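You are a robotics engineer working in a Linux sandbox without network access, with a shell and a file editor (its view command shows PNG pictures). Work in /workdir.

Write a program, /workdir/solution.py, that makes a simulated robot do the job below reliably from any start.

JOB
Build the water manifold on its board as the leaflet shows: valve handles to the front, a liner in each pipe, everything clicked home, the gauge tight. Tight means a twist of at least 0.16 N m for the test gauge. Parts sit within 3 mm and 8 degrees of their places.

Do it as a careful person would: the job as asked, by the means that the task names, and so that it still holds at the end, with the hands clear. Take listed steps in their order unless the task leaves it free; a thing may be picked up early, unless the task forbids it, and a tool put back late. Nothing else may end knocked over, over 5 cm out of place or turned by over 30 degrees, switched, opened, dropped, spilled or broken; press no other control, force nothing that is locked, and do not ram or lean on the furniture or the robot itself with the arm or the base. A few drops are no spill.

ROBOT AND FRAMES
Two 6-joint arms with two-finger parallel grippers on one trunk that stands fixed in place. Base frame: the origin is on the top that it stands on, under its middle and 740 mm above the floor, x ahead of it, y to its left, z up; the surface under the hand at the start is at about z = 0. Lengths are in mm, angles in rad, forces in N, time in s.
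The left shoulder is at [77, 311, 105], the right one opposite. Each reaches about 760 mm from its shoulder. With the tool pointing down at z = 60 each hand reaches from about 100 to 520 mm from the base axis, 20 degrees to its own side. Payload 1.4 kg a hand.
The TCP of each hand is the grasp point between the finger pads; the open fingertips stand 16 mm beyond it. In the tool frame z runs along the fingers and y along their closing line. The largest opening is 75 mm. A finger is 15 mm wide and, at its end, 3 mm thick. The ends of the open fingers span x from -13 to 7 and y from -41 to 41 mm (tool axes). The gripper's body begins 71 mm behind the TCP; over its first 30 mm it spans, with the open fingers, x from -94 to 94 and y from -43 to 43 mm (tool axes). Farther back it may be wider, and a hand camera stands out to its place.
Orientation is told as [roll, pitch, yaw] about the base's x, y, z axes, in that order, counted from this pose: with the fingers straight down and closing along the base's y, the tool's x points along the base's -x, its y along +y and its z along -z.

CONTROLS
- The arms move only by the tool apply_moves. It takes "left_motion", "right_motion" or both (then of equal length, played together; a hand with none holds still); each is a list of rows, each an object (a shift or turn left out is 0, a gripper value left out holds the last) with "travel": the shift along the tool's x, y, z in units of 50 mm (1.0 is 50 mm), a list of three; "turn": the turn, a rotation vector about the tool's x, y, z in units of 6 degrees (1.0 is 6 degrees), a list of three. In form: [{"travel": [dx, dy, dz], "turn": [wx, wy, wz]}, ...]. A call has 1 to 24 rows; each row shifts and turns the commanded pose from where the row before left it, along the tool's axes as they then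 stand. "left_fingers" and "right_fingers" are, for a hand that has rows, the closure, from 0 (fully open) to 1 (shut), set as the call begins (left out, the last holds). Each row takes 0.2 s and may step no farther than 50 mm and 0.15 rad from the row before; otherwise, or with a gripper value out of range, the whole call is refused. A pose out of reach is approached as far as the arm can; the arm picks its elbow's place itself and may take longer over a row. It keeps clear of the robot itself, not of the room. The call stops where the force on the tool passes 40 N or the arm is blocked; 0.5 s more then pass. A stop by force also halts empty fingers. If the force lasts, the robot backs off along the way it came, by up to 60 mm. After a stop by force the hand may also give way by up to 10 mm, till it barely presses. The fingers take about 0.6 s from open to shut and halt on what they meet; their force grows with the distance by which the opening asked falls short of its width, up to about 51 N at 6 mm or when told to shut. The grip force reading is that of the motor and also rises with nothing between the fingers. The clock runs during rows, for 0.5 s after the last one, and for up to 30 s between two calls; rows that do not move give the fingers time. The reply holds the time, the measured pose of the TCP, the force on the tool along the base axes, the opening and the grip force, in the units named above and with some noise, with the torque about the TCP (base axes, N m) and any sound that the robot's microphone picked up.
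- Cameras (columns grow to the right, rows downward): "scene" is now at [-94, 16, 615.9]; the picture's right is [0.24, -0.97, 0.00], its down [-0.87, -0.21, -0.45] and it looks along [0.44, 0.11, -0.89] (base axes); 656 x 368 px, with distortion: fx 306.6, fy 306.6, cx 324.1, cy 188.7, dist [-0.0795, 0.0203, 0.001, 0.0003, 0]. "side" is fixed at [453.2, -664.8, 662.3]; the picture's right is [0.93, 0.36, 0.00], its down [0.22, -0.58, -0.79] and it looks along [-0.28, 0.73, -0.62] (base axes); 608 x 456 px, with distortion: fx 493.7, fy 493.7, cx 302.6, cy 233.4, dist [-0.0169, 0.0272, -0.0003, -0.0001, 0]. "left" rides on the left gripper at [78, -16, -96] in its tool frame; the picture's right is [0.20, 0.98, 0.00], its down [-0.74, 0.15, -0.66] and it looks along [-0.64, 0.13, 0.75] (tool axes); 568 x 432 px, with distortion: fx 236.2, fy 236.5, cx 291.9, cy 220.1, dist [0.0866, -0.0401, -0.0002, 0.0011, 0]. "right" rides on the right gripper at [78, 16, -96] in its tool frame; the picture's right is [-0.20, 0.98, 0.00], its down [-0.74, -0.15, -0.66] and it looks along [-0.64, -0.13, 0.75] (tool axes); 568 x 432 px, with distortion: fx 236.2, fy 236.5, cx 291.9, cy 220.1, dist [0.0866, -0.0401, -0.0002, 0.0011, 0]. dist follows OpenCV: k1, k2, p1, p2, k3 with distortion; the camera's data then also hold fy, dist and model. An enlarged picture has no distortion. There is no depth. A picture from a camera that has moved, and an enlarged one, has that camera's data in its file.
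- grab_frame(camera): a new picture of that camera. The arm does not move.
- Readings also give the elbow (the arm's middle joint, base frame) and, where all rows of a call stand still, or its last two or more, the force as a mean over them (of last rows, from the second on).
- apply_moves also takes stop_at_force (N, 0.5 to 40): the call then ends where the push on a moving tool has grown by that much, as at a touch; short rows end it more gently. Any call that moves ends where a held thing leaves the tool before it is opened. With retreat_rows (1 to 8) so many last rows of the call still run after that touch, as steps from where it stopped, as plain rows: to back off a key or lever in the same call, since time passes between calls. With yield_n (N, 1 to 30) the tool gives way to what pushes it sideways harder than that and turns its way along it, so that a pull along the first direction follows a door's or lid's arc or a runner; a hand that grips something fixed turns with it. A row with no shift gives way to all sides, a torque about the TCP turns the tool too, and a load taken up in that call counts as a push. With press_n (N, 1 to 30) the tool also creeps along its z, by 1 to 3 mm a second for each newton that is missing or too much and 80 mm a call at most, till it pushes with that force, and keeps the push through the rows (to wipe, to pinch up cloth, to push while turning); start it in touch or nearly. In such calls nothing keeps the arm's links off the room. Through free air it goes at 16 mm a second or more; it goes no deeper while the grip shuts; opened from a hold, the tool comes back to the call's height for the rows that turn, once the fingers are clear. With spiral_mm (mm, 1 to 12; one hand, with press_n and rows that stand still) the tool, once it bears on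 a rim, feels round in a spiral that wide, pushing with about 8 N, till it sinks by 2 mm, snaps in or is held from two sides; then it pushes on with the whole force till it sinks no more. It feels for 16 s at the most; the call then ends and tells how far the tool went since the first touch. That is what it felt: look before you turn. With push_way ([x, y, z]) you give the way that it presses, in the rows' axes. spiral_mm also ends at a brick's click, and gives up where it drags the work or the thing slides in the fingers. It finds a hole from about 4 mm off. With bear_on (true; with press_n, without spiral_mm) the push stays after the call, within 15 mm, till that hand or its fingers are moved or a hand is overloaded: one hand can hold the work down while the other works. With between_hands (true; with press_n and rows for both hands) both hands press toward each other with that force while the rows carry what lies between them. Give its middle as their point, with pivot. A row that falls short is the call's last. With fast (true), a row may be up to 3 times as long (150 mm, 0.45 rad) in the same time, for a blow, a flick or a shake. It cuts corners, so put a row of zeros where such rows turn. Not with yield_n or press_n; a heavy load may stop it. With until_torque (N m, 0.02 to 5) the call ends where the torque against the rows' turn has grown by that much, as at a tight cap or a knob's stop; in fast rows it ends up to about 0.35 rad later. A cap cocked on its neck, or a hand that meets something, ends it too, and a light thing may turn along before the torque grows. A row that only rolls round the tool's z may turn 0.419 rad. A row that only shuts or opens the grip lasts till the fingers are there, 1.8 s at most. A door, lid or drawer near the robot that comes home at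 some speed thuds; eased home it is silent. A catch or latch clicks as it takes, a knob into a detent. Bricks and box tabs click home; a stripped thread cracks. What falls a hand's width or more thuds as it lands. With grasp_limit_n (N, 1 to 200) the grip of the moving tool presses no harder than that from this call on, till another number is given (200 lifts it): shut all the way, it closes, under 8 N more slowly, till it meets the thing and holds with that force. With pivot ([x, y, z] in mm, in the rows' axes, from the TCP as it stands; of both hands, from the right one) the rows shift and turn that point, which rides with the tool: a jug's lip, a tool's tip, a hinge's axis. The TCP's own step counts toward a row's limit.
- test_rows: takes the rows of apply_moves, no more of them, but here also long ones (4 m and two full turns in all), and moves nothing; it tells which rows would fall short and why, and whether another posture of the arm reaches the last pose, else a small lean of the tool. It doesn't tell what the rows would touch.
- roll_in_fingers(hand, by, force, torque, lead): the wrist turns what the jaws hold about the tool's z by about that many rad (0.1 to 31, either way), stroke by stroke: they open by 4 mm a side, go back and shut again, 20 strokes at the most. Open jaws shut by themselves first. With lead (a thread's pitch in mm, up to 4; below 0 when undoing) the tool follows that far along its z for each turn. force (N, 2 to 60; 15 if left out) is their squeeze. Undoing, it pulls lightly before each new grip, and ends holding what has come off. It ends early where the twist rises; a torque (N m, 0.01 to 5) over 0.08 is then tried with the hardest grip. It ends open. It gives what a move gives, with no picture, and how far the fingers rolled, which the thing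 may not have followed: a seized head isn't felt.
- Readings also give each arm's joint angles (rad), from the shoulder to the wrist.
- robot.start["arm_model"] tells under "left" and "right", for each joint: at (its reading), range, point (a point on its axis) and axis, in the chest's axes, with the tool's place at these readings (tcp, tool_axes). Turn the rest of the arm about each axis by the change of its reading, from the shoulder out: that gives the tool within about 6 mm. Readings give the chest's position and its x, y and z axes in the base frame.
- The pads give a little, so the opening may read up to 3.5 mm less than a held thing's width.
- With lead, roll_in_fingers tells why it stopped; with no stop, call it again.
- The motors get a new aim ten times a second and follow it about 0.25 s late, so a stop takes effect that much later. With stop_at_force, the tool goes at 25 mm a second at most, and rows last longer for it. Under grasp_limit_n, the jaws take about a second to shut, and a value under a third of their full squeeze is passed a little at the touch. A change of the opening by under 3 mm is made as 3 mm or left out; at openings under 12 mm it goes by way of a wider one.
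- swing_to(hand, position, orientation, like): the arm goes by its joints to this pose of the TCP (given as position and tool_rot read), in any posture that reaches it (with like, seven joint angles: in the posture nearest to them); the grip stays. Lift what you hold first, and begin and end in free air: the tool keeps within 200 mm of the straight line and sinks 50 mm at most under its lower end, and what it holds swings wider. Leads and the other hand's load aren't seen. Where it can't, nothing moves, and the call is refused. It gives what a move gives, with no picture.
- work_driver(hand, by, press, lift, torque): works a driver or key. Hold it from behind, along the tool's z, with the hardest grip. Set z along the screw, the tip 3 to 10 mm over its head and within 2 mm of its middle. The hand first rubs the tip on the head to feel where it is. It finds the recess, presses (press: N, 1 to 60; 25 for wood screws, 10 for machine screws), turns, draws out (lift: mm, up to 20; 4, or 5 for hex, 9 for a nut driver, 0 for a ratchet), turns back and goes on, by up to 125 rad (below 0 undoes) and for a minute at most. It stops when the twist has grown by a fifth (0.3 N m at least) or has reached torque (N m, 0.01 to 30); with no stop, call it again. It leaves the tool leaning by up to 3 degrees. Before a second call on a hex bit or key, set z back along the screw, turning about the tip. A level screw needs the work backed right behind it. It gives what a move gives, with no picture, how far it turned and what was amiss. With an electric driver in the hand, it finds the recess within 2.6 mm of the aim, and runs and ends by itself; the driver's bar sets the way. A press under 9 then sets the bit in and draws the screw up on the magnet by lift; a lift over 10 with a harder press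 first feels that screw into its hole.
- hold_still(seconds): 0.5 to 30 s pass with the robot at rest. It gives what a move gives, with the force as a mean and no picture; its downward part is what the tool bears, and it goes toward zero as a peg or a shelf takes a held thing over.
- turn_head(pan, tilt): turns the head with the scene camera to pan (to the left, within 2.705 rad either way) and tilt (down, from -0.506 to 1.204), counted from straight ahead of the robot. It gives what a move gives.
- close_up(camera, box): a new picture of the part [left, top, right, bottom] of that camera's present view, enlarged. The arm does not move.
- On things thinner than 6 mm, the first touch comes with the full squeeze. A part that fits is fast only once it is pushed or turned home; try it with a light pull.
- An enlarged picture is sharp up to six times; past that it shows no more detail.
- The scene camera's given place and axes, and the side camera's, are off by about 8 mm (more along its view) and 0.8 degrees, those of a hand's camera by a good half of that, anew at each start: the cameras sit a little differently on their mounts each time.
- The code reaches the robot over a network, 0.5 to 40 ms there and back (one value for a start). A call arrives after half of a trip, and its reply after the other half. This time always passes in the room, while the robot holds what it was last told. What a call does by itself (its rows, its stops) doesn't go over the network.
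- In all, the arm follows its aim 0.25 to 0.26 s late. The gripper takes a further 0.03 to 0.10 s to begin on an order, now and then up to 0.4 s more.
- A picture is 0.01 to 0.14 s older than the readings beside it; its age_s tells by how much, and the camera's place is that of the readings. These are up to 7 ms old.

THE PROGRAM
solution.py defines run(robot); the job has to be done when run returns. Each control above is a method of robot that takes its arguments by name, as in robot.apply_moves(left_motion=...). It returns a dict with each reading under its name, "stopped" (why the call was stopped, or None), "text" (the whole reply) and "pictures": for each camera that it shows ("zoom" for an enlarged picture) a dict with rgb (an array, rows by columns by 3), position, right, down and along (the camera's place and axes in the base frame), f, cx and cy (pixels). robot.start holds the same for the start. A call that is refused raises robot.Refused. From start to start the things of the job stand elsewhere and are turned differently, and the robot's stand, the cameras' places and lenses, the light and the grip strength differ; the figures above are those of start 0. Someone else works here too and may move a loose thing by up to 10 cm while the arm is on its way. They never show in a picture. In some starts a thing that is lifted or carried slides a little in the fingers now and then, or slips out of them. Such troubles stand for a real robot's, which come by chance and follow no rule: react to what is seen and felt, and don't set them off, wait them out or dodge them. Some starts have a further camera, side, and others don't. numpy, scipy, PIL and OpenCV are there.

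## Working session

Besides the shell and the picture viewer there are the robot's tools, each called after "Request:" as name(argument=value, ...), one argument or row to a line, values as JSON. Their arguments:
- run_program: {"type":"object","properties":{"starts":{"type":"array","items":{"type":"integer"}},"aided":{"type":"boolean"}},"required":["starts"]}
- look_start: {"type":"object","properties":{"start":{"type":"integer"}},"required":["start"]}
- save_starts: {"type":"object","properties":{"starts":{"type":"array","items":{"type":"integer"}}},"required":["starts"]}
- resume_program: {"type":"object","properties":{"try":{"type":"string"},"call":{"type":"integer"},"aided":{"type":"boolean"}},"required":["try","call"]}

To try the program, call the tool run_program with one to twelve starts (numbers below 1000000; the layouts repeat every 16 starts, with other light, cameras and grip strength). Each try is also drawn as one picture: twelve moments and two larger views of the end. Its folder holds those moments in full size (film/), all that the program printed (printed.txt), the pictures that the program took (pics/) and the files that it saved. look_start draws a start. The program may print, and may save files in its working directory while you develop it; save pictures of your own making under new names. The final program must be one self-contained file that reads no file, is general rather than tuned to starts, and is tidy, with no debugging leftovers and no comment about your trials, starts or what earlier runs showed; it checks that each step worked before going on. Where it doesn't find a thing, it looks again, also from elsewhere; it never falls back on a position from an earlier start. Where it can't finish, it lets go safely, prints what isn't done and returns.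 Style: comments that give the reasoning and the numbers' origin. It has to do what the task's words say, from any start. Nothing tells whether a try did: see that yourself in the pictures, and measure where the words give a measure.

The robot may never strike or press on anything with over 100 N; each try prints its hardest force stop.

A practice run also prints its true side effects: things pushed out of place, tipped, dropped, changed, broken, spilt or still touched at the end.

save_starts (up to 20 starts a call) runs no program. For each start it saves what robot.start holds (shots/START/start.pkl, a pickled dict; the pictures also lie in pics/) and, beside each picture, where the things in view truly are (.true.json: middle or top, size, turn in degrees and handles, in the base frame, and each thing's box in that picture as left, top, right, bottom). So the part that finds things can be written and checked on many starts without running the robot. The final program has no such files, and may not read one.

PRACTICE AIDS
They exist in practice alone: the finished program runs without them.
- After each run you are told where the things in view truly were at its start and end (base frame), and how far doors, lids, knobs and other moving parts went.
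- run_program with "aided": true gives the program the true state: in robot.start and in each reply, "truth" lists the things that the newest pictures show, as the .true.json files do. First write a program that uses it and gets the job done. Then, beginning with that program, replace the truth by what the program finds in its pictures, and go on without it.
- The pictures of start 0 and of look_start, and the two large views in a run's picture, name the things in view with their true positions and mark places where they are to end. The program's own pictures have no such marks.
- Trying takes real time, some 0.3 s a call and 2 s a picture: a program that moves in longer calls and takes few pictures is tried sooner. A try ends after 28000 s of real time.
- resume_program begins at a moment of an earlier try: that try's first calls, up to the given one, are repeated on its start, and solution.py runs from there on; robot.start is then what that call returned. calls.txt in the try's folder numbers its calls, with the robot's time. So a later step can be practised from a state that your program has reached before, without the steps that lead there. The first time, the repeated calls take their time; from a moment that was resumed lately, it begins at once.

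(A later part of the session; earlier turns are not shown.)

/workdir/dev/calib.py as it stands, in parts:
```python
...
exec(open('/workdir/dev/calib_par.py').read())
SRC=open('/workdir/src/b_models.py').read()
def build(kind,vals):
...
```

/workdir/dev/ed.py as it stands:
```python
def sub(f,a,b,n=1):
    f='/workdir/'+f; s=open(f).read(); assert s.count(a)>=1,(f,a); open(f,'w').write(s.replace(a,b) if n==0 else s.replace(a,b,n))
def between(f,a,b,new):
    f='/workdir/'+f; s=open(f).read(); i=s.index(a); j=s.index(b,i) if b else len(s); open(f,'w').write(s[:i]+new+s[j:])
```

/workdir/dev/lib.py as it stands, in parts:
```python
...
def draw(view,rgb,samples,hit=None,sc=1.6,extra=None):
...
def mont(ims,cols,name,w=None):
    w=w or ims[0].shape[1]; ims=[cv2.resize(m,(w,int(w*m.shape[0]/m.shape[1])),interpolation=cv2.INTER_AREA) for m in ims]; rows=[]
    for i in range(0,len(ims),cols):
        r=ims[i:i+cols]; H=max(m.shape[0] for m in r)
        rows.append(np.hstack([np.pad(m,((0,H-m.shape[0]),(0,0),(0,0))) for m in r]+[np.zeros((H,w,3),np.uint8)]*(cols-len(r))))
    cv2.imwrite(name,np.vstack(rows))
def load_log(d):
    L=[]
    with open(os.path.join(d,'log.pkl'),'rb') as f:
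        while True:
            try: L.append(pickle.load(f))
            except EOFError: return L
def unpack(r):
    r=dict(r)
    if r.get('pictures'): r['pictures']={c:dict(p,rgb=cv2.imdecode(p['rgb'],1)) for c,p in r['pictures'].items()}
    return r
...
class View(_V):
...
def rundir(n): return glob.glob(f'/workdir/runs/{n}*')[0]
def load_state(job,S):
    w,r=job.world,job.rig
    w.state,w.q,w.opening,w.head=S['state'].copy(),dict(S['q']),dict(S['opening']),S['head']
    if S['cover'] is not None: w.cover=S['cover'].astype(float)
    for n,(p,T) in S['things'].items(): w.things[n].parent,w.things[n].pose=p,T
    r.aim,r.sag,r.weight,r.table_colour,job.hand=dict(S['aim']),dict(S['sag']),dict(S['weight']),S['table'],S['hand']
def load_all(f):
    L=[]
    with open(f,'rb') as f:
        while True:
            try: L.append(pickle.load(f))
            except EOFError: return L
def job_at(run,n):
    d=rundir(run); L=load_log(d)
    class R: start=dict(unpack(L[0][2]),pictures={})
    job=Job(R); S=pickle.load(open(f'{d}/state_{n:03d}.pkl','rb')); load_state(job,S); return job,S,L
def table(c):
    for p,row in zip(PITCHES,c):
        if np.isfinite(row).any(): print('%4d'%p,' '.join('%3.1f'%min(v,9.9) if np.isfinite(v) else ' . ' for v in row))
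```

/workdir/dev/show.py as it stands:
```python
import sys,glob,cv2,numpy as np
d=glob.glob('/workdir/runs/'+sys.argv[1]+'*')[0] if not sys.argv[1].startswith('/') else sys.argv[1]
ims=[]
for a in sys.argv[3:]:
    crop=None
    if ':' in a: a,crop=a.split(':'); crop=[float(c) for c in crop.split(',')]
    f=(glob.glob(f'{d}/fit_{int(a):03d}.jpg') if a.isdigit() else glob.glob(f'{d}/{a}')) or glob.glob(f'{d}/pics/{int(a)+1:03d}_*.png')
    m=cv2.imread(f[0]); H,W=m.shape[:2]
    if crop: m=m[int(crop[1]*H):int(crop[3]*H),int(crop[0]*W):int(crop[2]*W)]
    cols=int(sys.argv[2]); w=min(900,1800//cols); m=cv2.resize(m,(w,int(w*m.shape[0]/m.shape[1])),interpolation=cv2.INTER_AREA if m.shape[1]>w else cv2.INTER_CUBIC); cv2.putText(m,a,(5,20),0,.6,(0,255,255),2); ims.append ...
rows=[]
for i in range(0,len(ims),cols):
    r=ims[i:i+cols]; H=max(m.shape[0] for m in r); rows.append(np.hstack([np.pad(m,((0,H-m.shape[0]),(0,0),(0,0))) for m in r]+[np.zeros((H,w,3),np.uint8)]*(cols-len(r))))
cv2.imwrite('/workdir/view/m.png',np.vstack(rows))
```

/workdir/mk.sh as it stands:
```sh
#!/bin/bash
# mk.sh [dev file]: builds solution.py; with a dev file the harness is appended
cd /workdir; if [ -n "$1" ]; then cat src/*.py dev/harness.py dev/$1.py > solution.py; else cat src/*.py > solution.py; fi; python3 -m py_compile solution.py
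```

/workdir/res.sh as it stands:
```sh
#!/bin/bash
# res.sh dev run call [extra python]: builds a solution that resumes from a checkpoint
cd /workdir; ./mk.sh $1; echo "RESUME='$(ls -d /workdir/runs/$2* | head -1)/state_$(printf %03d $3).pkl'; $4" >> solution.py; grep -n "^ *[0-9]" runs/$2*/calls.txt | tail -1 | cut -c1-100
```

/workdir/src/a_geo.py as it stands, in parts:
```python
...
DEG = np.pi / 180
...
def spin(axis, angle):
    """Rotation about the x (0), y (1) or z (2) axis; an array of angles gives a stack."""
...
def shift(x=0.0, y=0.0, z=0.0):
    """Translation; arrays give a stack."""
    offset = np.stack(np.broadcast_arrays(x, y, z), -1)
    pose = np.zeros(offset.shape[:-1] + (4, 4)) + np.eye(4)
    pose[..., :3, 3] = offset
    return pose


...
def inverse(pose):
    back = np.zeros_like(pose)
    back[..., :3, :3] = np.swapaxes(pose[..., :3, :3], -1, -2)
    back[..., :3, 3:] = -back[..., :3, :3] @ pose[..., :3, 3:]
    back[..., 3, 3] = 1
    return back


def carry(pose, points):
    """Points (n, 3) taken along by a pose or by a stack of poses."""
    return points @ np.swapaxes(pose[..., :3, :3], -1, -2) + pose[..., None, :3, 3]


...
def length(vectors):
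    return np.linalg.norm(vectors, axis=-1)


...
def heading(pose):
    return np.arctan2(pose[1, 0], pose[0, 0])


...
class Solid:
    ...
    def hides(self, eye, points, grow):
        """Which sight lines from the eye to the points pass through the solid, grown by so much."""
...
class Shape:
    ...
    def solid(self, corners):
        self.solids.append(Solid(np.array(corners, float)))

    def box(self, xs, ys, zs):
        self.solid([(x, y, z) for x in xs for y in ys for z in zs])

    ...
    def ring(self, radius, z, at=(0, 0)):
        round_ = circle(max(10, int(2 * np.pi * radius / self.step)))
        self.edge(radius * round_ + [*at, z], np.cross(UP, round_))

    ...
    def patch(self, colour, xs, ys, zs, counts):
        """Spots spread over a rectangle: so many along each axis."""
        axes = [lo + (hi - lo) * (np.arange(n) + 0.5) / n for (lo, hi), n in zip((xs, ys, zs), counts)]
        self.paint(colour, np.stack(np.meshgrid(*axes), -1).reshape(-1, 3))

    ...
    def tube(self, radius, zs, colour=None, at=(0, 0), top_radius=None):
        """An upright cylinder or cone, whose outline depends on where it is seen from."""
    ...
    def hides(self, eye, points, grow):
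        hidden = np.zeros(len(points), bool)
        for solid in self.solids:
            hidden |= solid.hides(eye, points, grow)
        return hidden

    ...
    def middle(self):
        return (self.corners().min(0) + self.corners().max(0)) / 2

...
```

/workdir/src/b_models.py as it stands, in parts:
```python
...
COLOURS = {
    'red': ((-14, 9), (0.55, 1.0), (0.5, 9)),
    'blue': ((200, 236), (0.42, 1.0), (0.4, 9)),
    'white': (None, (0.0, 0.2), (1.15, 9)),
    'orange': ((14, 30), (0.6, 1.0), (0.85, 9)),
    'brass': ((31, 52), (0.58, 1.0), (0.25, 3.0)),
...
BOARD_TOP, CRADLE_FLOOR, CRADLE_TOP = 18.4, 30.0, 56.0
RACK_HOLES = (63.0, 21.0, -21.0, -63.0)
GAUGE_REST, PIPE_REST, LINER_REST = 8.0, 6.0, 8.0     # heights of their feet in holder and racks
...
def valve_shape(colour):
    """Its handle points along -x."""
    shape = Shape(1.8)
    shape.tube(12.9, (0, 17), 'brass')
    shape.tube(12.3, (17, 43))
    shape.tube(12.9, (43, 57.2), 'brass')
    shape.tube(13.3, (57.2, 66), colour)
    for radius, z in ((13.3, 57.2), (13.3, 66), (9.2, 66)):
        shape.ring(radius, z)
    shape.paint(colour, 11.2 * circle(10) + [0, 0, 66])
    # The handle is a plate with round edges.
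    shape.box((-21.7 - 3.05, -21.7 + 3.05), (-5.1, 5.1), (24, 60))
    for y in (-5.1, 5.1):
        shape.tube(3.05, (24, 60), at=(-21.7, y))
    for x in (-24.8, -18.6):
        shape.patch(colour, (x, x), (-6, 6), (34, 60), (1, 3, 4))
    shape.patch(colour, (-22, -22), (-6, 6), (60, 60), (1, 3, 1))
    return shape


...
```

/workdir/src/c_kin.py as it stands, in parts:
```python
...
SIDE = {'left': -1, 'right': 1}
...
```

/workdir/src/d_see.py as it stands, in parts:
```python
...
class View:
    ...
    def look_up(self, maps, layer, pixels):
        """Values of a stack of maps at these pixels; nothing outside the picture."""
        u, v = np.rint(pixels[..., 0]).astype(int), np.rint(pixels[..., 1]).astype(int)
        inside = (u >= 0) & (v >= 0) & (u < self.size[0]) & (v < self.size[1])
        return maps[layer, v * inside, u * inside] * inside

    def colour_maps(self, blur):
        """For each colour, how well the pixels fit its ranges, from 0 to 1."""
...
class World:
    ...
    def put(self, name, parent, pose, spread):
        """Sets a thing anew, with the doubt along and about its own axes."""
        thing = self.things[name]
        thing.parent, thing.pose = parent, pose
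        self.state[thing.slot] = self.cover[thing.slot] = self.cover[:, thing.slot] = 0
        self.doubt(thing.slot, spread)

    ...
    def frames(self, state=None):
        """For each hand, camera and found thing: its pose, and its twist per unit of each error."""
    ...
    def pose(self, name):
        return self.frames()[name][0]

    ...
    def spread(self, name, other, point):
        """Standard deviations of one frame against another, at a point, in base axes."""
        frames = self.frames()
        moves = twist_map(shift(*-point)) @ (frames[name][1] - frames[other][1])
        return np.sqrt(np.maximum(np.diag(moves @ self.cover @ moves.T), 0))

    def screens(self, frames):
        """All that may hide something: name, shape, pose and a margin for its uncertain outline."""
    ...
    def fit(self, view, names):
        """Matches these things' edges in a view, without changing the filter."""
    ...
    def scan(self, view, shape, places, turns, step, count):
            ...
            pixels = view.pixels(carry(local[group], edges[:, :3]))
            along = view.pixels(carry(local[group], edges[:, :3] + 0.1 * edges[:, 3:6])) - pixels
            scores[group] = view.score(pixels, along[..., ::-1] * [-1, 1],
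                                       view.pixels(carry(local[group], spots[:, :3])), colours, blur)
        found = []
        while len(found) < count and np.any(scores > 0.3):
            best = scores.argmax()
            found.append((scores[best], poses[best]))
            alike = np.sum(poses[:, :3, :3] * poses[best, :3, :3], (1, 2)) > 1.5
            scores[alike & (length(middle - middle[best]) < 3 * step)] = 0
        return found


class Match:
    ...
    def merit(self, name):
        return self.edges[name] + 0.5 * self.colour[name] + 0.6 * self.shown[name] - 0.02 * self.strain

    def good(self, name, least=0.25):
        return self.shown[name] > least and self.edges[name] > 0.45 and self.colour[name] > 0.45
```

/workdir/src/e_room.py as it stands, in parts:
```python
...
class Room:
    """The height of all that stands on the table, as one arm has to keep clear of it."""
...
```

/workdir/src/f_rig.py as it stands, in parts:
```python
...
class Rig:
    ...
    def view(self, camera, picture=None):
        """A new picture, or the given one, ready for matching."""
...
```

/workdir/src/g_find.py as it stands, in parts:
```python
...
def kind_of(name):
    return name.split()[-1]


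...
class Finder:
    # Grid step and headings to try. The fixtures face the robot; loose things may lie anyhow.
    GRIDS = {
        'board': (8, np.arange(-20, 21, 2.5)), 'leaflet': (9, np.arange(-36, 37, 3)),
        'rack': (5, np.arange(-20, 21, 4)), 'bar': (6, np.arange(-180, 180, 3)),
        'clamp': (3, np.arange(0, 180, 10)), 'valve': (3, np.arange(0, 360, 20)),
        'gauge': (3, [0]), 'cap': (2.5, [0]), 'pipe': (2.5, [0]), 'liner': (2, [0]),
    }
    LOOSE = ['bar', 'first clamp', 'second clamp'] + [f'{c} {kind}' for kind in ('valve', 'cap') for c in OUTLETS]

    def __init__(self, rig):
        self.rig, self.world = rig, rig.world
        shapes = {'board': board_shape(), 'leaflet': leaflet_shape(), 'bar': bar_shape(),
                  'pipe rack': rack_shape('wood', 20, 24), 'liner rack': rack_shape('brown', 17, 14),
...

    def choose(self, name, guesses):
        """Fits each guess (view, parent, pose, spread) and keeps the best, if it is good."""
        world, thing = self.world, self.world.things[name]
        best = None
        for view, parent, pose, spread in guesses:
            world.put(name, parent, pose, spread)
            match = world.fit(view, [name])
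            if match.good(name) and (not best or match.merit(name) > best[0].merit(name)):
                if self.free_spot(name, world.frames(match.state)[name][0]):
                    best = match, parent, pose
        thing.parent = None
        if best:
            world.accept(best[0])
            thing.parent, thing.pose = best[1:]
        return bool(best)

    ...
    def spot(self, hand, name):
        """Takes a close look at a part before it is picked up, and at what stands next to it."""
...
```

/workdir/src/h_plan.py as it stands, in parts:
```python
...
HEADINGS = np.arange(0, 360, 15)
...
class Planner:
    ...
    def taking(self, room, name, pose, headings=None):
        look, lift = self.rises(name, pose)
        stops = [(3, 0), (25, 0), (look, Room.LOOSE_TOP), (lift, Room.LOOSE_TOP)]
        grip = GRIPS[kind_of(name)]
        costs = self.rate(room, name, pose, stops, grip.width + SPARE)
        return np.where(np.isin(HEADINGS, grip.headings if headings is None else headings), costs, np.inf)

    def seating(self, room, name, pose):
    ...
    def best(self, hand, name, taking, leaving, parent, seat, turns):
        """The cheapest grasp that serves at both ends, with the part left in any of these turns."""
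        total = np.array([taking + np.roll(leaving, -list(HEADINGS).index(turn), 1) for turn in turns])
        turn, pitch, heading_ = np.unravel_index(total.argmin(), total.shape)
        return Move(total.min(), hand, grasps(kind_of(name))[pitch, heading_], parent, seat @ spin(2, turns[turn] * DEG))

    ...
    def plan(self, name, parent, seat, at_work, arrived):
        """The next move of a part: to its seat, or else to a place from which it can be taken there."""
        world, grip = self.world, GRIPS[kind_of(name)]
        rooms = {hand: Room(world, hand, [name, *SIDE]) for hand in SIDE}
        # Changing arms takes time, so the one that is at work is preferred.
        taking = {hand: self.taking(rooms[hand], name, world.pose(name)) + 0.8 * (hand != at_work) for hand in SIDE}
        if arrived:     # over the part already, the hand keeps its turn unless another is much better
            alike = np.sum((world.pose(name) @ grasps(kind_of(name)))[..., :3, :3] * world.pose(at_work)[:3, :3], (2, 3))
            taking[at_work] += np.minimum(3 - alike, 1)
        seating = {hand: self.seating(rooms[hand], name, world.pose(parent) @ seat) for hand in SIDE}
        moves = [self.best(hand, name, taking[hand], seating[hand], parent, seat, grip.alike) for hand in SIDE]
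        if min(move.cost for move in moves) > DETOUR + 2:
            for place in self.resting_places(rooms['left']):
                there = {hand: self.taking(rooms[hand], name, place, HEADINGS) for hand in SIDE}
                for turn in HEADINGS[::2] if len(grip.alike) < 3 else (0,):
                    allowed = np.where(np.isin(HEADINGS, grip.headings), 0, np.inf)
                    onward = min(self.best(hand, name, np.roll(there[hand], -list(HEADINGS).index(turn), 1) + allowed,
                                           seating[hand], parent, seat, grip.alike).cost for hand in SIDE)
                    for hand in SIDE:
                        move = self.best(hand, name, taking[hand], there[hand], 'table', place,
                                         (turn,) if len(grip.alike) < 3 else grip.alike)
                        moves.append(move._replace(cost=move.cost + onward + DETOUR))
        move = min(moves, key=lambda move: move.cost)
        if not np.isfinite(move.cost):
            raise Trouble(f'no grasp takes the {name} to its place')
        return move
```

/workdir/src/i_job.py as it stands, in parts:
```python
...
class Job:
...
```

```bash
cd /workdir; export OMP_NUM_THREADS=1; cat > dev/t15.py <<'E'
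exec(open('/workdir/dev/lib.py').read())
job,S,L=job_at('017',220); w=job.world; P=job.planner
name='blue valve'; print(w.pose(name)[:3,3],heading(w.pose(name))/DEG)
for h in SIDE:
    r=Room(w,h,[name,*SIDE]); print(h,'take'); table(P.taking(r,name,w.pose(name),HEADINGS)); print('seat'); table(P.seating(r,name,w.pose('bar')@shift(0,-4,31)))
E
python3 dev/t15.py; python3 dev/show.py 017 2 192 220; ls runs/017_start0/film | head -20
```

```text
[120.574 448.195   0.049] -113.39418679565807
left take
 -20  .   .   .   .  0.8 0.7 0.7 0.5 0.4 0.4 0.3 0.3 0.4 0.3 0.3 0.4 0.4 0.5 0.5 0.6 0.7  .   .   . 
 -15  .   .   .   .  0.7 0.6 0.5 0.5 0.4 0.3 0.3 0.3 0.5 0.2 0.3 0.3 0.4 0.4 0.5 0.5 0.6  .   .   . 
 -10  .   .   .   .  0.6 0.5 0.5 0.4 0.3 0.3 0.3 0.3 1.1 0.2 0.2 0.3 0.3 0.4 0.4 0.5 0.6 3.2  .   . 
  -5  .   .   .   .  0.8 0.5 0.4 0.3 0.3 0.2 0.3 0.6  .  0.3 0.2 0.2 0.3 0.3 0.4 0.4 0.5 2.0  .   . 
   0  .   .   .   .   .  0.4 0.3 0.3 0.2 0.2 0.3  .   .  0.4 0.1 0.2 0.2 0.3 0.3 0.4 0.5 2.0  .   . 
   5  .   .   .   .   .  0.5 0.4 0.4 0.3 0.3 0.7  .   .  1.1 0.2 0.2 0.3 0.4 0.4 0.5 0.5  .   .   . 
  10  .   .   .   .   .  0.9 0.5 0.5 0.4 0.3 2.0  .   .   .  0.2 0.3 0.4 0.4 0.5 0.6 0.7  .   .   . 
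  15  .   .   .   .   .   .  0.7 0.6 0.5 0.4  .   .   .   .  0.3 0.4 0.5 0.5 0.6 0.7 0.9  .   .   . 
  20  .   .   .   .   .   .  0.8 0.7 0.6 0.5  .   .   .   .  0.4 0.4 0.6 0.6 0.7 0.8  .   .   .   . 
  25  .   .   .   .   .   .   .  0.8 0.7 0.6  .   .   .   .  0.4 0.5 0.6 0.7 0.8 0.9  .   .   .   . 
  30  .   .   .   .   .   .   .  0.9 0.8 0.7  .   .   .   .  0.5 0.7 0.8 0.8 0.9  .   .   .   .   . 
  35  .   .   .   .   .   .   .  1.5 0.9 0.8  .   .   .   .  1.0 1.4 1.5 0.9 1.1  .   .   .   .   . 
  40  .   .   .   .   .   .   .   .  1.0 0.9  .   .   .   .  1.4 1.6 1.7 1.1  .   .   .   .   .   . 
  45  .   .   .   .   .   .   .   .  1.5 1.1  .   .   .   .  1.7  .  2.4 1.3  .   .   .   .   .   . 
  50  .   .   .   .   .   .   .   .   .  1.3  .   .   .   .  2.5  .  2.6  .   .   .   .   .   .   . 
seat
 -20  .   .  1.9  .   .   .  1.7  .   .   .   .   .   .  1.1 1.1 1.0 1.0  .   .   .   .   .   .   . 
 -15  .  1.2 1.4  .   .  1.6 1.2  .   .   .   .   .   .  0.8 0.7 0.6 0.7 0.8  .   .   .   .   .   . 
 -10 0.7 0.7 1.1 1.9 1.9 1.1 1.3  .   .   .   .   .   .  0.7 0.6 0.4 0.4 0.4 0.5 0.6  .   .   .  0.9
  -5 0.4 0.5 0.9 1.0 1.0 0.8  .   .   .   .   .   .   .  0.8 0.4 0.3 0.2 0.2 0.2 0.2 0.2 0.2 0.3 0.4
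   0 0.3 0.4 0.5 0.5 0.6 0.5  .   .   .   .   .   .   .  1.4 0.4 0.2 0.2 0.1 0.1 0.1 0.1 0.1 0.1 0.3
   5 0.4 0.4 0.4 0.5 0.6 0.5  .   .   .   .   .   .   .   .  0.4 0.4 0.2 0.2 0.2 0.1 0.1 0.2 0.2 0.4
  10 0.5 0.5 0.5 0.6 0.6 0.8  .   .   .   .   .   .   .   .  0.8 0.5 0.4 0.3 0.3 0.3 0.2 0.3 0.5 0.5
  15 0.8 0.7 0.7 0.8 0.8  .   .   .   .   .   .   .   .   .  1.2 0.8 0.6 0.6 0.5 0.5 0.5 0.5 0.7 0.7
  20 1.1 1.0 1.0 1.1 1.3  .   .   .   .   .   .   .   .   .   .  1.1 1.0 0.9 0.9 0.8 0.8 0.8 1.0 1.0
  25 1.4 1.4 1.4 1.5  .   .   .   .   .   .   .   .   .   .   .  1.8 1.4 1.3 1.3 1.2 1.1 1.3 1.4 1.4
  30 1.8 1.8 1.9 2.0  .   .   .   .   .   .   .   .   .   .   .  2.5 1.9 1.9 1.7 1.7 1.7 1.7 2.2 1.9
  35 2.4 2.4 2.4 2.7  .   .   .   .   .   .   .   .   .   .   .   .  2.5 2.4 2.3 2.3 2.2 2.7 2.7 2.4
  40 3.1 3.0 3.1  .   .   .   .   .   .   .   .   .   .   .   .   .  3.3 3.1 2.9 2.9 2.9 3.3 3.7 3.0
  45 3.7 3.7 3.8  .   .   .   .   .   .   .   .   .   .   .   .   .  4.3 4.0 3.9 3.9 3.8 4.0 4.5 3.7
  50 4.5 4.5 4.6  .   .   .   .   .   .   .   .   .   .   .   .   .  6.1  .   .  5.1 4.8 4.8 5.3 4.5
  55 5.4 5.4 5.6  .   .   .   .   .   .   .   .   .   .   .   .   .   .   .   .  6.4 5.9 6.1 6.1 5.4
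  60 6.3 6.4 6.9  .   .   .   .   .   .   .   .   .   .   .   .   .   .   .   .   .   .   .   .  6.6
right take
seat
  40  .   .   .  4.1 3.4 3.6  .   .   .   .   .   .   .   .   .   .   .   .   .   .   .   .   .   . 
  45  .   .  4.9 3.9 3.5 3.7 4.3  .   .   .   .   .   .   .   .   .   .   .   .   .   .   .   .   . 
  50  .  6.7 5.1 4.5 4.2 4.4 5.1  .   .   .   .   .   .   .   .   .   .   .   .   .   .   .   .   . 
  55  .  7.6 6.6 5.9 5.0 5.2 5.9  .   .   .   .   .   .   .   .   .   .   .   .   .   .   .   .   . 
  60  .   .  7.5 6.8 5.9 6.3  .   .   .   .   .   .   .   .   .   .   .   .   .   .   .   .   .   . 
00_0s.png
01_18s.png
02_60s.png
03_76s.png
04_94s.png
05_110s.png
06_143s.png
07_172s.png
08_205s.png
09_246s.png
10_306s.png
11_346s.png
```

View /workdir/runs/017_start0/film.png

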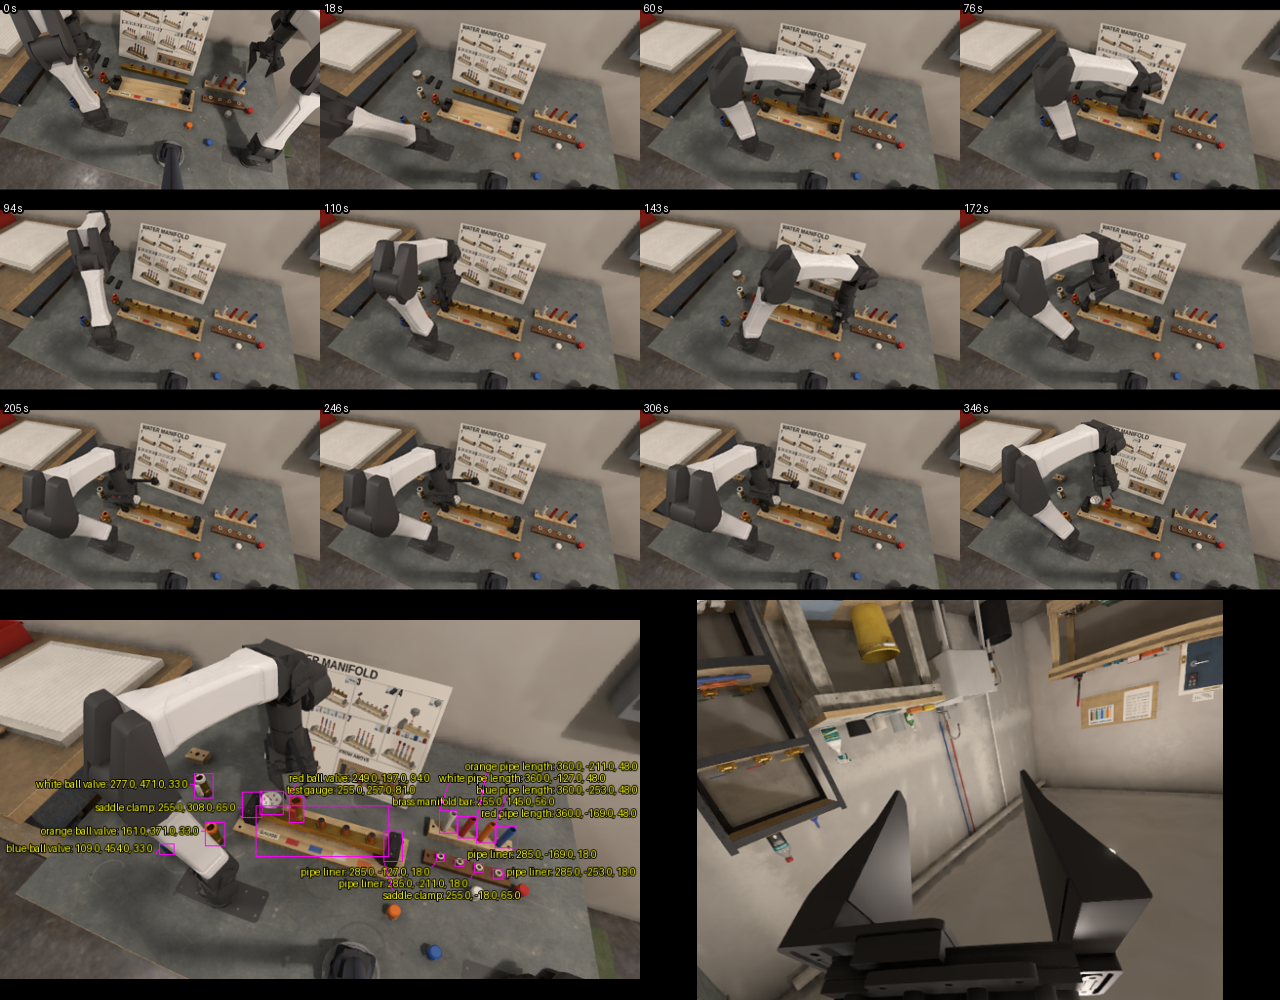

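```bash
cd /workdir; export OMP_NUM_THREADS=1; python3 - <<'E'
exec(open('/workdir/dev/ed.py').read())
sub('src/h_plan.py',"""        move = min(moves, key=lambda move: move.cost)
""","""        if not arrived and min(move.cost for move in moves) == np.inf:
            # From afar a part's turn may be misjudged; any grasp will do to go and look.
            moves = [self.best(hand, name, self.taking(rooms[hand], name, world.pose(name), HEADINGS),
                               np.zeros_like(taking[hand]), parent, seat, (0,)) for hand in SIDE]
        move = min(moves, key=lambda move: move.cost)
""")
E
./res.sh x4 017 220 "LAST=20"
```

```text
220:220 345.6 s grab_frame
```

Request:
resume_program(
  try="017_start0",
  call=220,
  aided=true,
)

```text
start 0: the program ran to its end; ended at 370 s after 16 calls; force stops 0; side effects: pm valve blue is still touched; picture: runs/018_start0/film.png
truly, at the start (base frame, mm): brass manifold bar middle [364.0, 159.0, 26.0], turned -93.0 degrees; pipe liner middle [285.0, -127.0, 18.0], turned -90.0 degrees; pipe liner middle [285.0, -169.0, 18.0], turned -90.0 degrees; pipe liner middle [285.0, -211.0, 18.0], turned -90.0 degrees; pipe liner middle [285.0, -253.0, 18.0], turned -90.0 degrees; saddle clamp middle [401.0, 497.0, 9.0], turned -92.0 degrees; saddle clamp middle [385.0, 432.0, 9.0], turned -81.0 degrees; test gauge middle [390.0, 565.0, 31.0], turned -90.0 degrees; red ball valve middle [264.0, 380.0, 33.0], turned -116.0 degrees; blue ball valve middle [109.0, 454.0, 33.0], turned -70.0 degrees; white ball valve middle [277.0, 471.0, 33.0], turned -81.0 degrees; orange ball valve middle [161.0, 371.0, 33.0], turned -114.0 degrees; red pipe length middle [360.0, -169.0, 48.0], turned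 -90.0 degrees; blue pipe length middle [360.0, -253.0, 48.0], turned -90.0 degrees; white pipe length middle [360.0, -127.0, 48.0], turned -90.0 degrees; orange pipe length middle [360.0, -211.0, 48.0], turned -90.0 degrees
truly, at the end (base frame, mm): brass manifold bar middle [255.0, 145.0, 56.0], turned -90.0 degrees; pipe liner middle [285.0, -127.0, 18.0], turned -90.0 degrees; pipe liner middle [285.0, -169.0, 18.0], turned -90.0 degrees; pipe liner middle [285.0, -211.0, 18.0], turned -90.0 degrees; pipe liner middle [285.0, -253.0, 18.0], turned -90.0 degrees; saddle clamp middle [255.0, 308.0, 65.0], turned -90.0 degrees; saddle clamp middle [255.0, -18.0, 65.0], turned -90.0 degrees; test gauge middle [255.0, 257.0, 81.0], turned -166.0 degrees; red ball valve middle [249.0, 197.0, 94.0], turned -91.0 degrees; blue ball valve middle [284.0, 165.0, 124.0], turned -116.0 degrees; white ball valve middle [277.0, 471.0, 33.0], turned -81.0 degrees; orange ball valve middle [161.0, 371.0, 33.0], turned -114.0 degrees; red pipe length middle [360.0, -169.0, 48.0], turned -90.0 degrees; blue pipe length middle [360.0, -253.0, 48.0], turned -90.0 degrees; white pipe length middle [360.0, -127.0, 48.0], turned -90.0 degrees; orange pipe length middle [360.0, -211.0, 48.0], turned -90.0 degrees
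```

```bash
cd /workdir; cat runs/018_start0/out.txt | cut -c1-250; ls runs/018_start0/*.jpg; python3 dev/show.py 018 2 222 224 226 236
```

```text
220  346 plan blue valve left 0.14 pitch 0 bar true@0 [109.0, 454.0, 33.0] yaw -70.0 tilt 0 z [0.0, 66.0] est [123.  453.7  33. ]
222  350    fit left strain 2.7 blue valve 100/73/56; white valve 62/84/80
222  350    fit left strain 0.7 blue valve 100/87/60
222  350    fit left strain 0.5 blue valve 100/84/60
222  350    fit left strain 0.6 blue valve 100/79/45
222  350    fit left strain 0.8 blue valve 100/75/54
222  350 plan blue valve left 0.61 pitch 5 bar true@222 [109.0, 454.0, 33.0] yaw -70.0 tilt 0 z [0.0, 66.0] est [117.3 443.3  33. ]
233  364 picked blue valve width 24.5
233  364 == checkpoint blue valve picked
236  370    fit left strain 2.2 board 36/93/97; bar 40/85/85; gauge 79/91/97; first clamp 44/61/87; red valve 88/81/80; white valve 100/70/79; orange valve 83/81/75
236  370    fit left strain 5.0 blue valve 81/38/25
236  370    fit left strain 2.7 blue valve 79/38/23
236  370 Traceback (most recent call last):
  File "solution.py", line 1954, in run
    for st in todo: _NAME[0]=st[0]; after(job,st[0],job.fit(*st))
                                                    ~~~~~~~^^^^^
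  File "solution.py", line 1823, in fit
    self.enter(name, move)
    ~~~~~~~~~~^^^^^^^^^^^^
  File "solution.py", line 1731, in enter
    self.bring(name, move, mouth + HOVER)
    ~~~~~~~~~~^^^^^^^^^^^^^^^^^^^^^^^^^^^
  File "solution.py", line 1726, in bring
    self.sight(name)
    ~~~~~~~~~~^^^^^^
  File "solution.py", line 1924, in g
    r=f(s,*a,**k); after(r,*a); return r
  File "solution.py", line 1720, in sight
    raise Trouble(f'the {name} or its seat cannot be made out')
<run_path>.Trouble: the blue valve or its seat cannot be made out

runs/018_start0/fit_222.jpg
runs/018_start0/fit_236.jpgTraceback (most recent call last):
  File "/workdir/dev/show.py", line 8, in <module>
    m=cv2.imread(f[0]); H,W=m.shape[:2]
                 ~^^^
IndexError: list index out of range
```

```bash
cd /workdir; python3 dev/show.py 018 2 222 236; ls runs/018_start0/pics
```

```text
257_left.json
257_left.png
260_left.json
260_left.png
275_left.json
275_left.png
```

View /workdir/view/m.png

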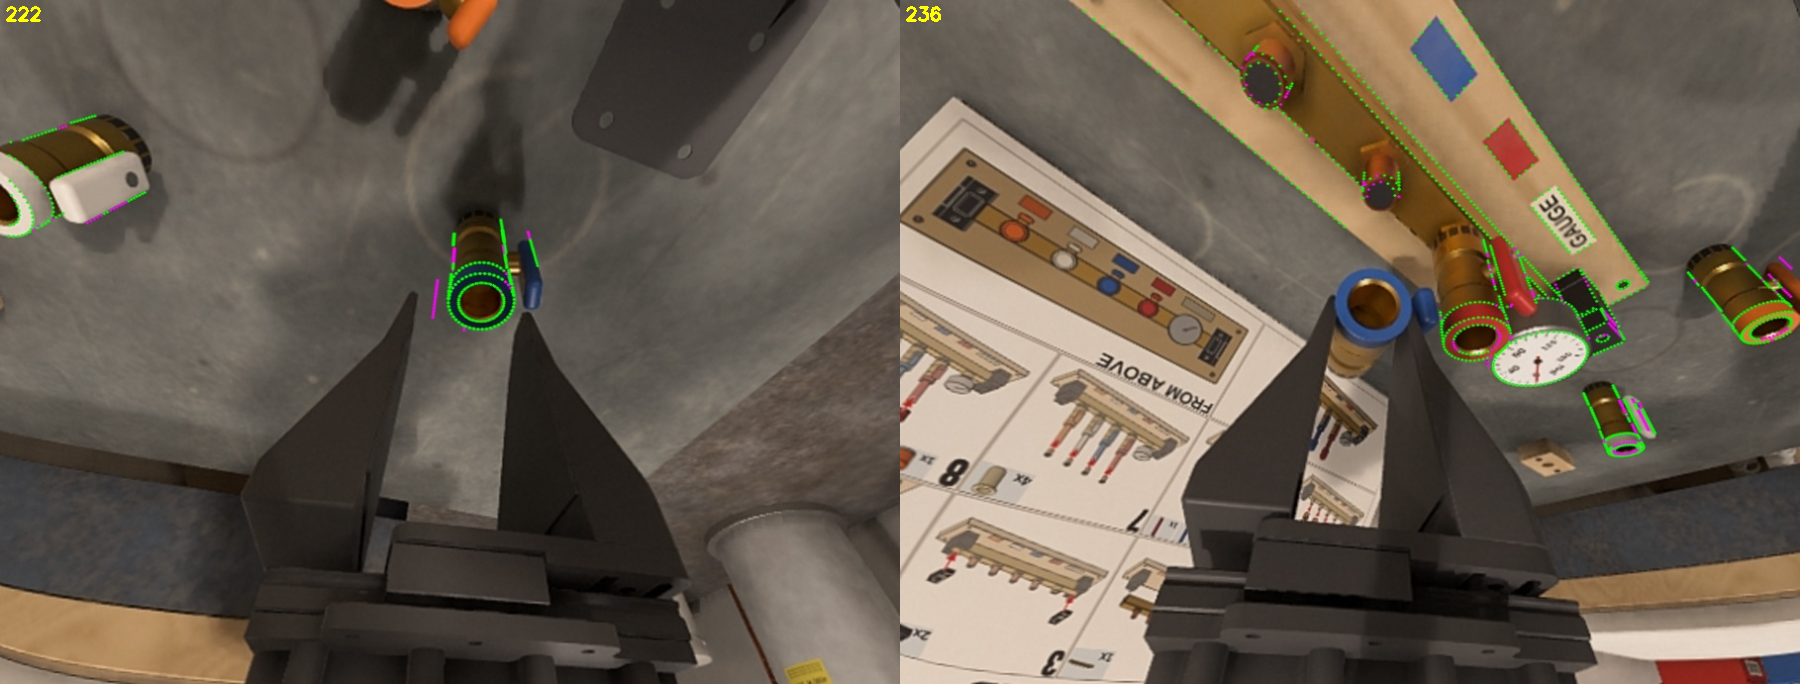

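```bash
cd /workdir; export OMP_NUM_THREADS=1; cat >> dev/lib.py <<'E'
def view_at(run,n,first=0,tag='before'):
    d=rundir(run); L=load_log(d)
    class R: start=dict(unpack(L[0][2]),pictures={})
    job=Job(R); V=[v for v in load_all(d+'/views.pkl') if v[1]==n and v[0]=='before'][0]; S=V[3]; load_state(job,S)
    r=unpack(L[S['i']][2]); p=r['pictures'].get('zoom') or r['pictures'][V[2]]
    return job,View(V[2],p,job.rig.table_colour[V[2]])
def crop(m,c,half,sc=1.6):
    c=(np.array(c)*sc).astype(int); h=int(half*sc); return cv2.getRectSubPix(m,(2*h,2*h),tuple(float(a) for a in c))
E
cat > dev/t15.py <<'E'
exec(open('/workdir/dev/lib.py').read())
job,v=view_at('018',222); w=job.world; F=job.finder; name='blue valve'
job.rig.view=lambda h:v
ims=[]
f0=World.fit
def f(s,view,names):
    h0=heading(s.pose(name))/DEG; m=f0(s,view,names); print(names,round(h0),round(heading(s.frames(m.state)[name][0])/DEG),m.edges,m.colour,m.merit(name)); 
    ims.append(crop(draw(v,v.raw,m.samples,m.hit,4,m.samples.spots),(305,175),55,4)); return m
World.fit=f
F.spot('left',name); print(heading(w.pose(name))/DEG)
for k in (1,4): ims.append(crop(cv2.resize(np.dstack([np.uint8(255*v.colour_maps(1)[k])]*3),None,fx=4,fy=4),(305,175),55,4))
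mont(ims,4,'/workdir/view/m.png')
E
python3 dev/t15.py
```

```text
['blue valve', 'white valve'] -113 -112 {'blue valve': np.float64(0.7435897435897436), 'white valve': np.float64(0.8403361344537815)} {'blue valve': np.float64(0.5632242679595947), 'white valve': np.float64(0.8063514709472657)} 1.5717639903315632
['blue valve'] 20 17 {'blue valve': np.float64(0.8743961352657005)} {'blue valve': np.float64(0.5402571636697521)} 1.7304434348343254
['blue valve'] -100 -89 {'blue valve': np.float64(0.8097826086956522)} {'blue valve': np.float64(0.49400302342006136)} 1.64194259197976
['blue valve'] 120 117 {'blue valve': np.float64(0.8333333333333334)} {'blue valve': np.float64(0.40550867716471356)} 1.6239664776625793
17.053408180898032
```

View /workdir/view/m.png

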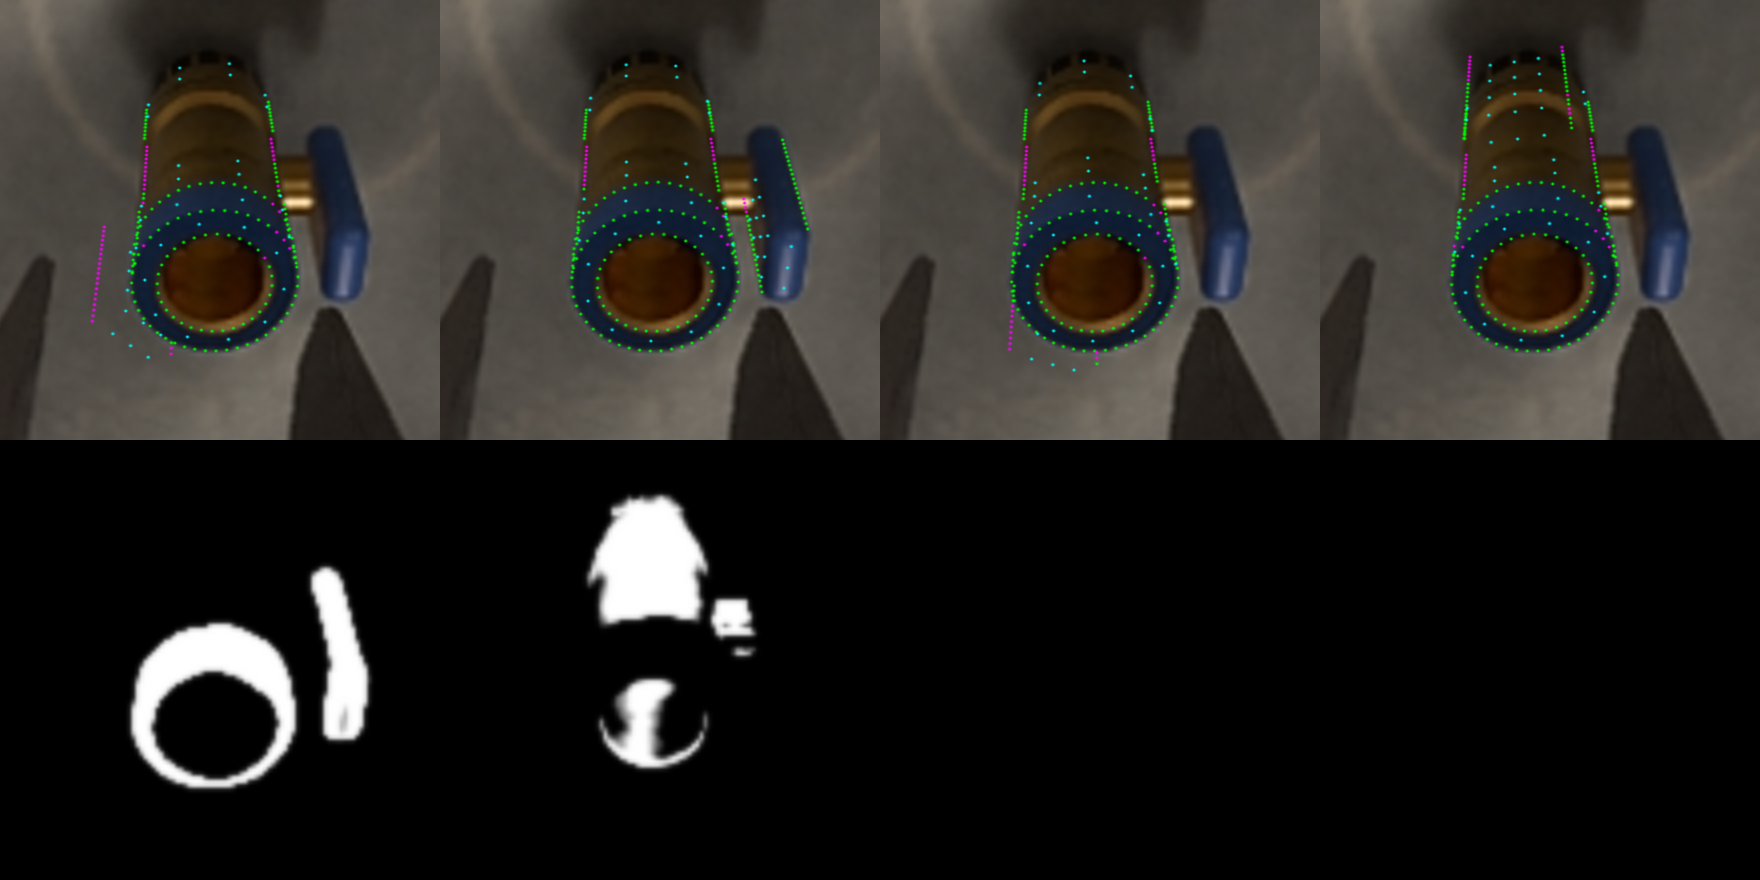

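```bash
cd /workdir; export OMP_NUM_THREADS=1; python3 - <<'E'
exec(open('/workdir/dev/ed.py').read())
sub('src/g_find.py',"""    def choose(self, name, guesses):""","""    def turned(self, view, name, frames):
        \"\"\"A valve's pose, turned about its axis to where the handle meets most of its colour.\"\"\"
        pose, camera = frames[name][0], frames[view.camera + ' camera'][0]
        *body, ring = self.world.things[name].shape.solids[:4]
        turns = spin(2, np.arange(0, 360, 3) * DEG)
        points = carry(turns, np.array([(HANDLE_X, y, z) for y in range(-7, 8, 2) for z in range(26, 60, 4)])).reshape(-1, 3)
        eye = (inverse(pose) @ camera)[:3, 3]
        # The ring has the same colour, so what lies before it tells as little as what is hidden.
        blind = np.any([ring.hides(eye, 2 * points - eye, 1)] + [solid.hides(eye, points, 0) for solid in body], 0)
        for other, shape, at, grow in self.world.screens(frames):
            if other != name:
                blind |= shape.hides((inverse(at) @ camera)[:3, 3], carry(inverse(at) @ pose, points), grow)
        pixels = view.pixels(carry(inverse(camera) @ pose, points))
        tint = view.look_up(view.colour_maps(1), list(COLOURS).index(name.split()[0]), pixels)
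        scores = ((tint - 0.4) * ~blind).reshape(len(turns), -1).sum(1)
        return pose @ turns[sum(np.roll(scores, k) for k in range(-2, 3)).argmax()]

    def choose(self, name, guesses):""")
sub('src/g_find.py',"""            match = world.fit(view, [name])
            if match.good(name) and (not best""","""            match = world.fit(view, [name])
            if kind_of(name) == 'valve' and match.good(name):
                pose = spin(2, heading(self.turned(view, name, world.frames(match.state)))) + pose @ np.diag([0, 0, 0, 1]) - np.diag([0, 0, 0, 1])
                world.put(name, parent, pose, (*spread[:5], 0.1))
                match = world.fit(view, [name])
            if match.good(name) and (not best""")
sub('src/g_find.py',"""                pose = spin(2, heading(self.turned(view, name, world.frames(match.state)))) + pose @ np.diag([0, 0, 0, 1]) - np.diag([0, 0, 0, 1])
""","""                pose = pose @ spin(2, self.turn_to_handle(view, name, world.frames(match.state)) - heading(pose))
""")
sub('src/g_find.py','''    def turned(self, view, name, frames):
        """A valve's pose, turned about its axis to where the handle meets most of its colour."""''','''    def turn_to_handle(self, view, name, frames):
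        """The heading at which a valve's handle meets most of its colour."""''')
sub('src/g_find.py',"return pose @ turns[sum(np.roll(scores, k) for k in range(-2, 3)).argmax()]","return heading(pose @ turns[sum(np.roll(scores, k) for k in range(-2, 3)).argmax()])")
sub('src/g_find.py',"'valve': (3, np.arange(0, 360, 20))","'valve': (3, np.arange(0, 360, 60))")
sub('src/b_models.py',"""    shape.box((-21.7 - 3.05, -21.7 + 3.05), (-5.1, 5.1), (24, 60))
    for y in (-5.1, 5.1):
        shape.tube(3.05, (24, 60), at=(-21.7, y))
    for x in (-24.8, -18.6):
        shape.patch(colour, (x, x), (-6, 6), (34, 60), (1, 3, 4))
    shape.patch(colour, (-22, -22), (-6, 6), (60, 60), (1, 3, 1))
""","""    faces = HANDLE_X - 3.05, HANDLE_X + 3.05
    shape.box(faces, (-5.1, 5.1), (24, 60))
    for y in (-5.1, 5.1):
        shape.tube(3.05, (24, 60), at=(HANDLE_X, y))
    for x in faces:
        shape.patch(colour, (x, x), (-6, 6), (34, 60), (1, 3, 4))
    shape.patch(colour, (HANDLE_X, HANDLE_X), (-6, 6), (60, 60), (1, 3, 1))
""")
sub('src/b_models.py',"RACK_HOLES = ","HANDLE_X = -21.7\nRACK_HOLES = ")
sub('src/d_see.py',"""            alike = np.sum(poses[:, :3, :3] * poses[best, :3, :3], (1, 2)) > 1.5
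            scores[alike & (length(middle - middle[best]) < 3 * step)] = 0
""","""            alike = np.sum(poses[:, :3, :3] * poses[best, :3, :3], (1, 2)) > 1.5
            scores[alike & (length(middle - middle[best]) < 3 * step)] = 0
            scores[length(poses[:, :3, 3] - poses[best, :3, 3]) < 2.5 * step * (len(turns) < 7)] = 0
""")
E
python3 dev/t15.py; ls dev/t1*.py; head -30 dev/t9.py; ls runs
```

```text
['blue valve', 'white valve'] -113 -116 {'blue valve': np.float64(0.764102564102564), 'white valve': np.float64(0.8739495798319328)} {'blue valve': np.float64(0.5129134178161621), 'white valve': np.float64(0.8063514709472657)} 1.5662677519175212
['blue valve'] 60 62 {'blue valve': np.float64(0.8720379146919431)} {'blue valve': np.float64(0.5902920598569124)} 1.7536138175109317
['blue valve'] 29 32 {'blue valve': np.float64(0.7850877192982456)} {'blue valve': np.float64(0.5021050080009128)} 1.6226684773176634
32.10857991749293
dev/t1.py
dev/t10.py
dev/t11.py
dev/t12.py
dev/t13.py
dev/t14.py
dev/t15.py
exec(open('/workdir/dev/lib.py').read()); exec(open('/workdir/dev/snap.py').read())
World.DRIFT=np.array([.01,.01,.01,.02,.02,.02])
L=load_log('runs/008_start0'); rig=Rig(Fake(L)); w=rig.world; F=Finder(rig)
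for h in SIDE: F.fit_fingers(rig.view(h,rig.robot.start['pictures'][h]))
sp=(.3,.3,0,0,0,.005)
def P(n,x,y,yaw=-90,z=0,sp=sp): w.put(n,'table',shift(x,y,z)@spin(2,(yaw+90)*DEG),sp)
P('board',255,145); P('bar',364,159,-93); P('pipe rack',360,-190); P('liner rack',285,-190); P('gauge',390,565,z=8); P('holder',390,565); P('first clamp',401,497,-92); P('second clamp',385,432,-81)
for c,x,y,a in(('red',264,380,-116),('blue',109,454,-70),('white',277,471,-81),('orange',161,371,-114)):
    T=shift(x,y)@spin(2,(a+90)*DEG)@shift(6); w.put(c+' valve','table',T,(.5,.5,0,0,0,.01))
for c,y in(('white',-127),('red',-169),('orange',-211),('blue',-253)): P(c+' pipe',360,y,z=6); P(c+' liner',285,y,z=8)
for c,x,y in(('red',263.5,-305),('blue',84,-141),('white',227,-212),('orange',136,-54)): P(c+' cap',x,y,sp=(3,3,0,0,0,0))
w.put('leaflet','table',shift(429,163)@spin(2,-6*DEG),np.zeros(6))
st,cv=w.state.copy(),w.cover.copy(); ims=[]
def sig(n): return [3,3,.03,3e-4,3e-4,1e-4] if 'cap' in n else [2,2,.03,3e-4,3e-4,.01] if 'valve' in n else [.3,.3,.1,.001,.001,.005] if n.split()[-1] in('bar','clamp','pipe','liner','gauge') else [.05,.05,.03,1e-4,1e-4,1e-4]
def one(k,pic,r,zooms=()):
    w.state,w.cover=st.copy(),cv.copy()
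    w.note(r); h=min(SIDE,key=lambda h:length(w.pose(h+' camera')[:3,3]-pic['position']))
    v=rig.view(h,pic); names=F.in_sight(v)
    if not names: return
    m=w.fit(v,names)
    if m.state is None: return
    print(k,h,'%.2f'%m.hit.mean(),len(m.hit),' '.join('%s:%d'%(n.replace(' ','_'),100*m.edges[n]) for n in names if m.shown[n]>.1))
    if m.hit.mean()<.45: return
    w.accept(m); ims.append(draw(v,pic['rgb'],m.samples,m.hit)); snap(w,v,v.raw,names+['holder'],0,sig)
    for z in zooms: vz=View(h,z,rig.table_colour[h]); snap(w,vz,vz.raw,F.in_sight(vz)+['holder'],0,sig)
for d in ('005','006'):
    D=pickle.load(open(f'runs/{d}_start0/pics.pkl','rb'))
    for k,(pic,r) in D.items():
        if k[0] in 'sf' or '_' in k: continue
        one(k,pic,r,[p for kk,(p,_) in D.items() if kk.startswith(k+'_')])
002_start0
003_start0
004_start0
005_start0
006_start0
007_start0
008_start0
008_start10
008_start14
008_start2
009_start0
010_start0
011_start0
012_start0
013_start0
014_start0
015_start0
016_start0
017_start0
018_start0
```

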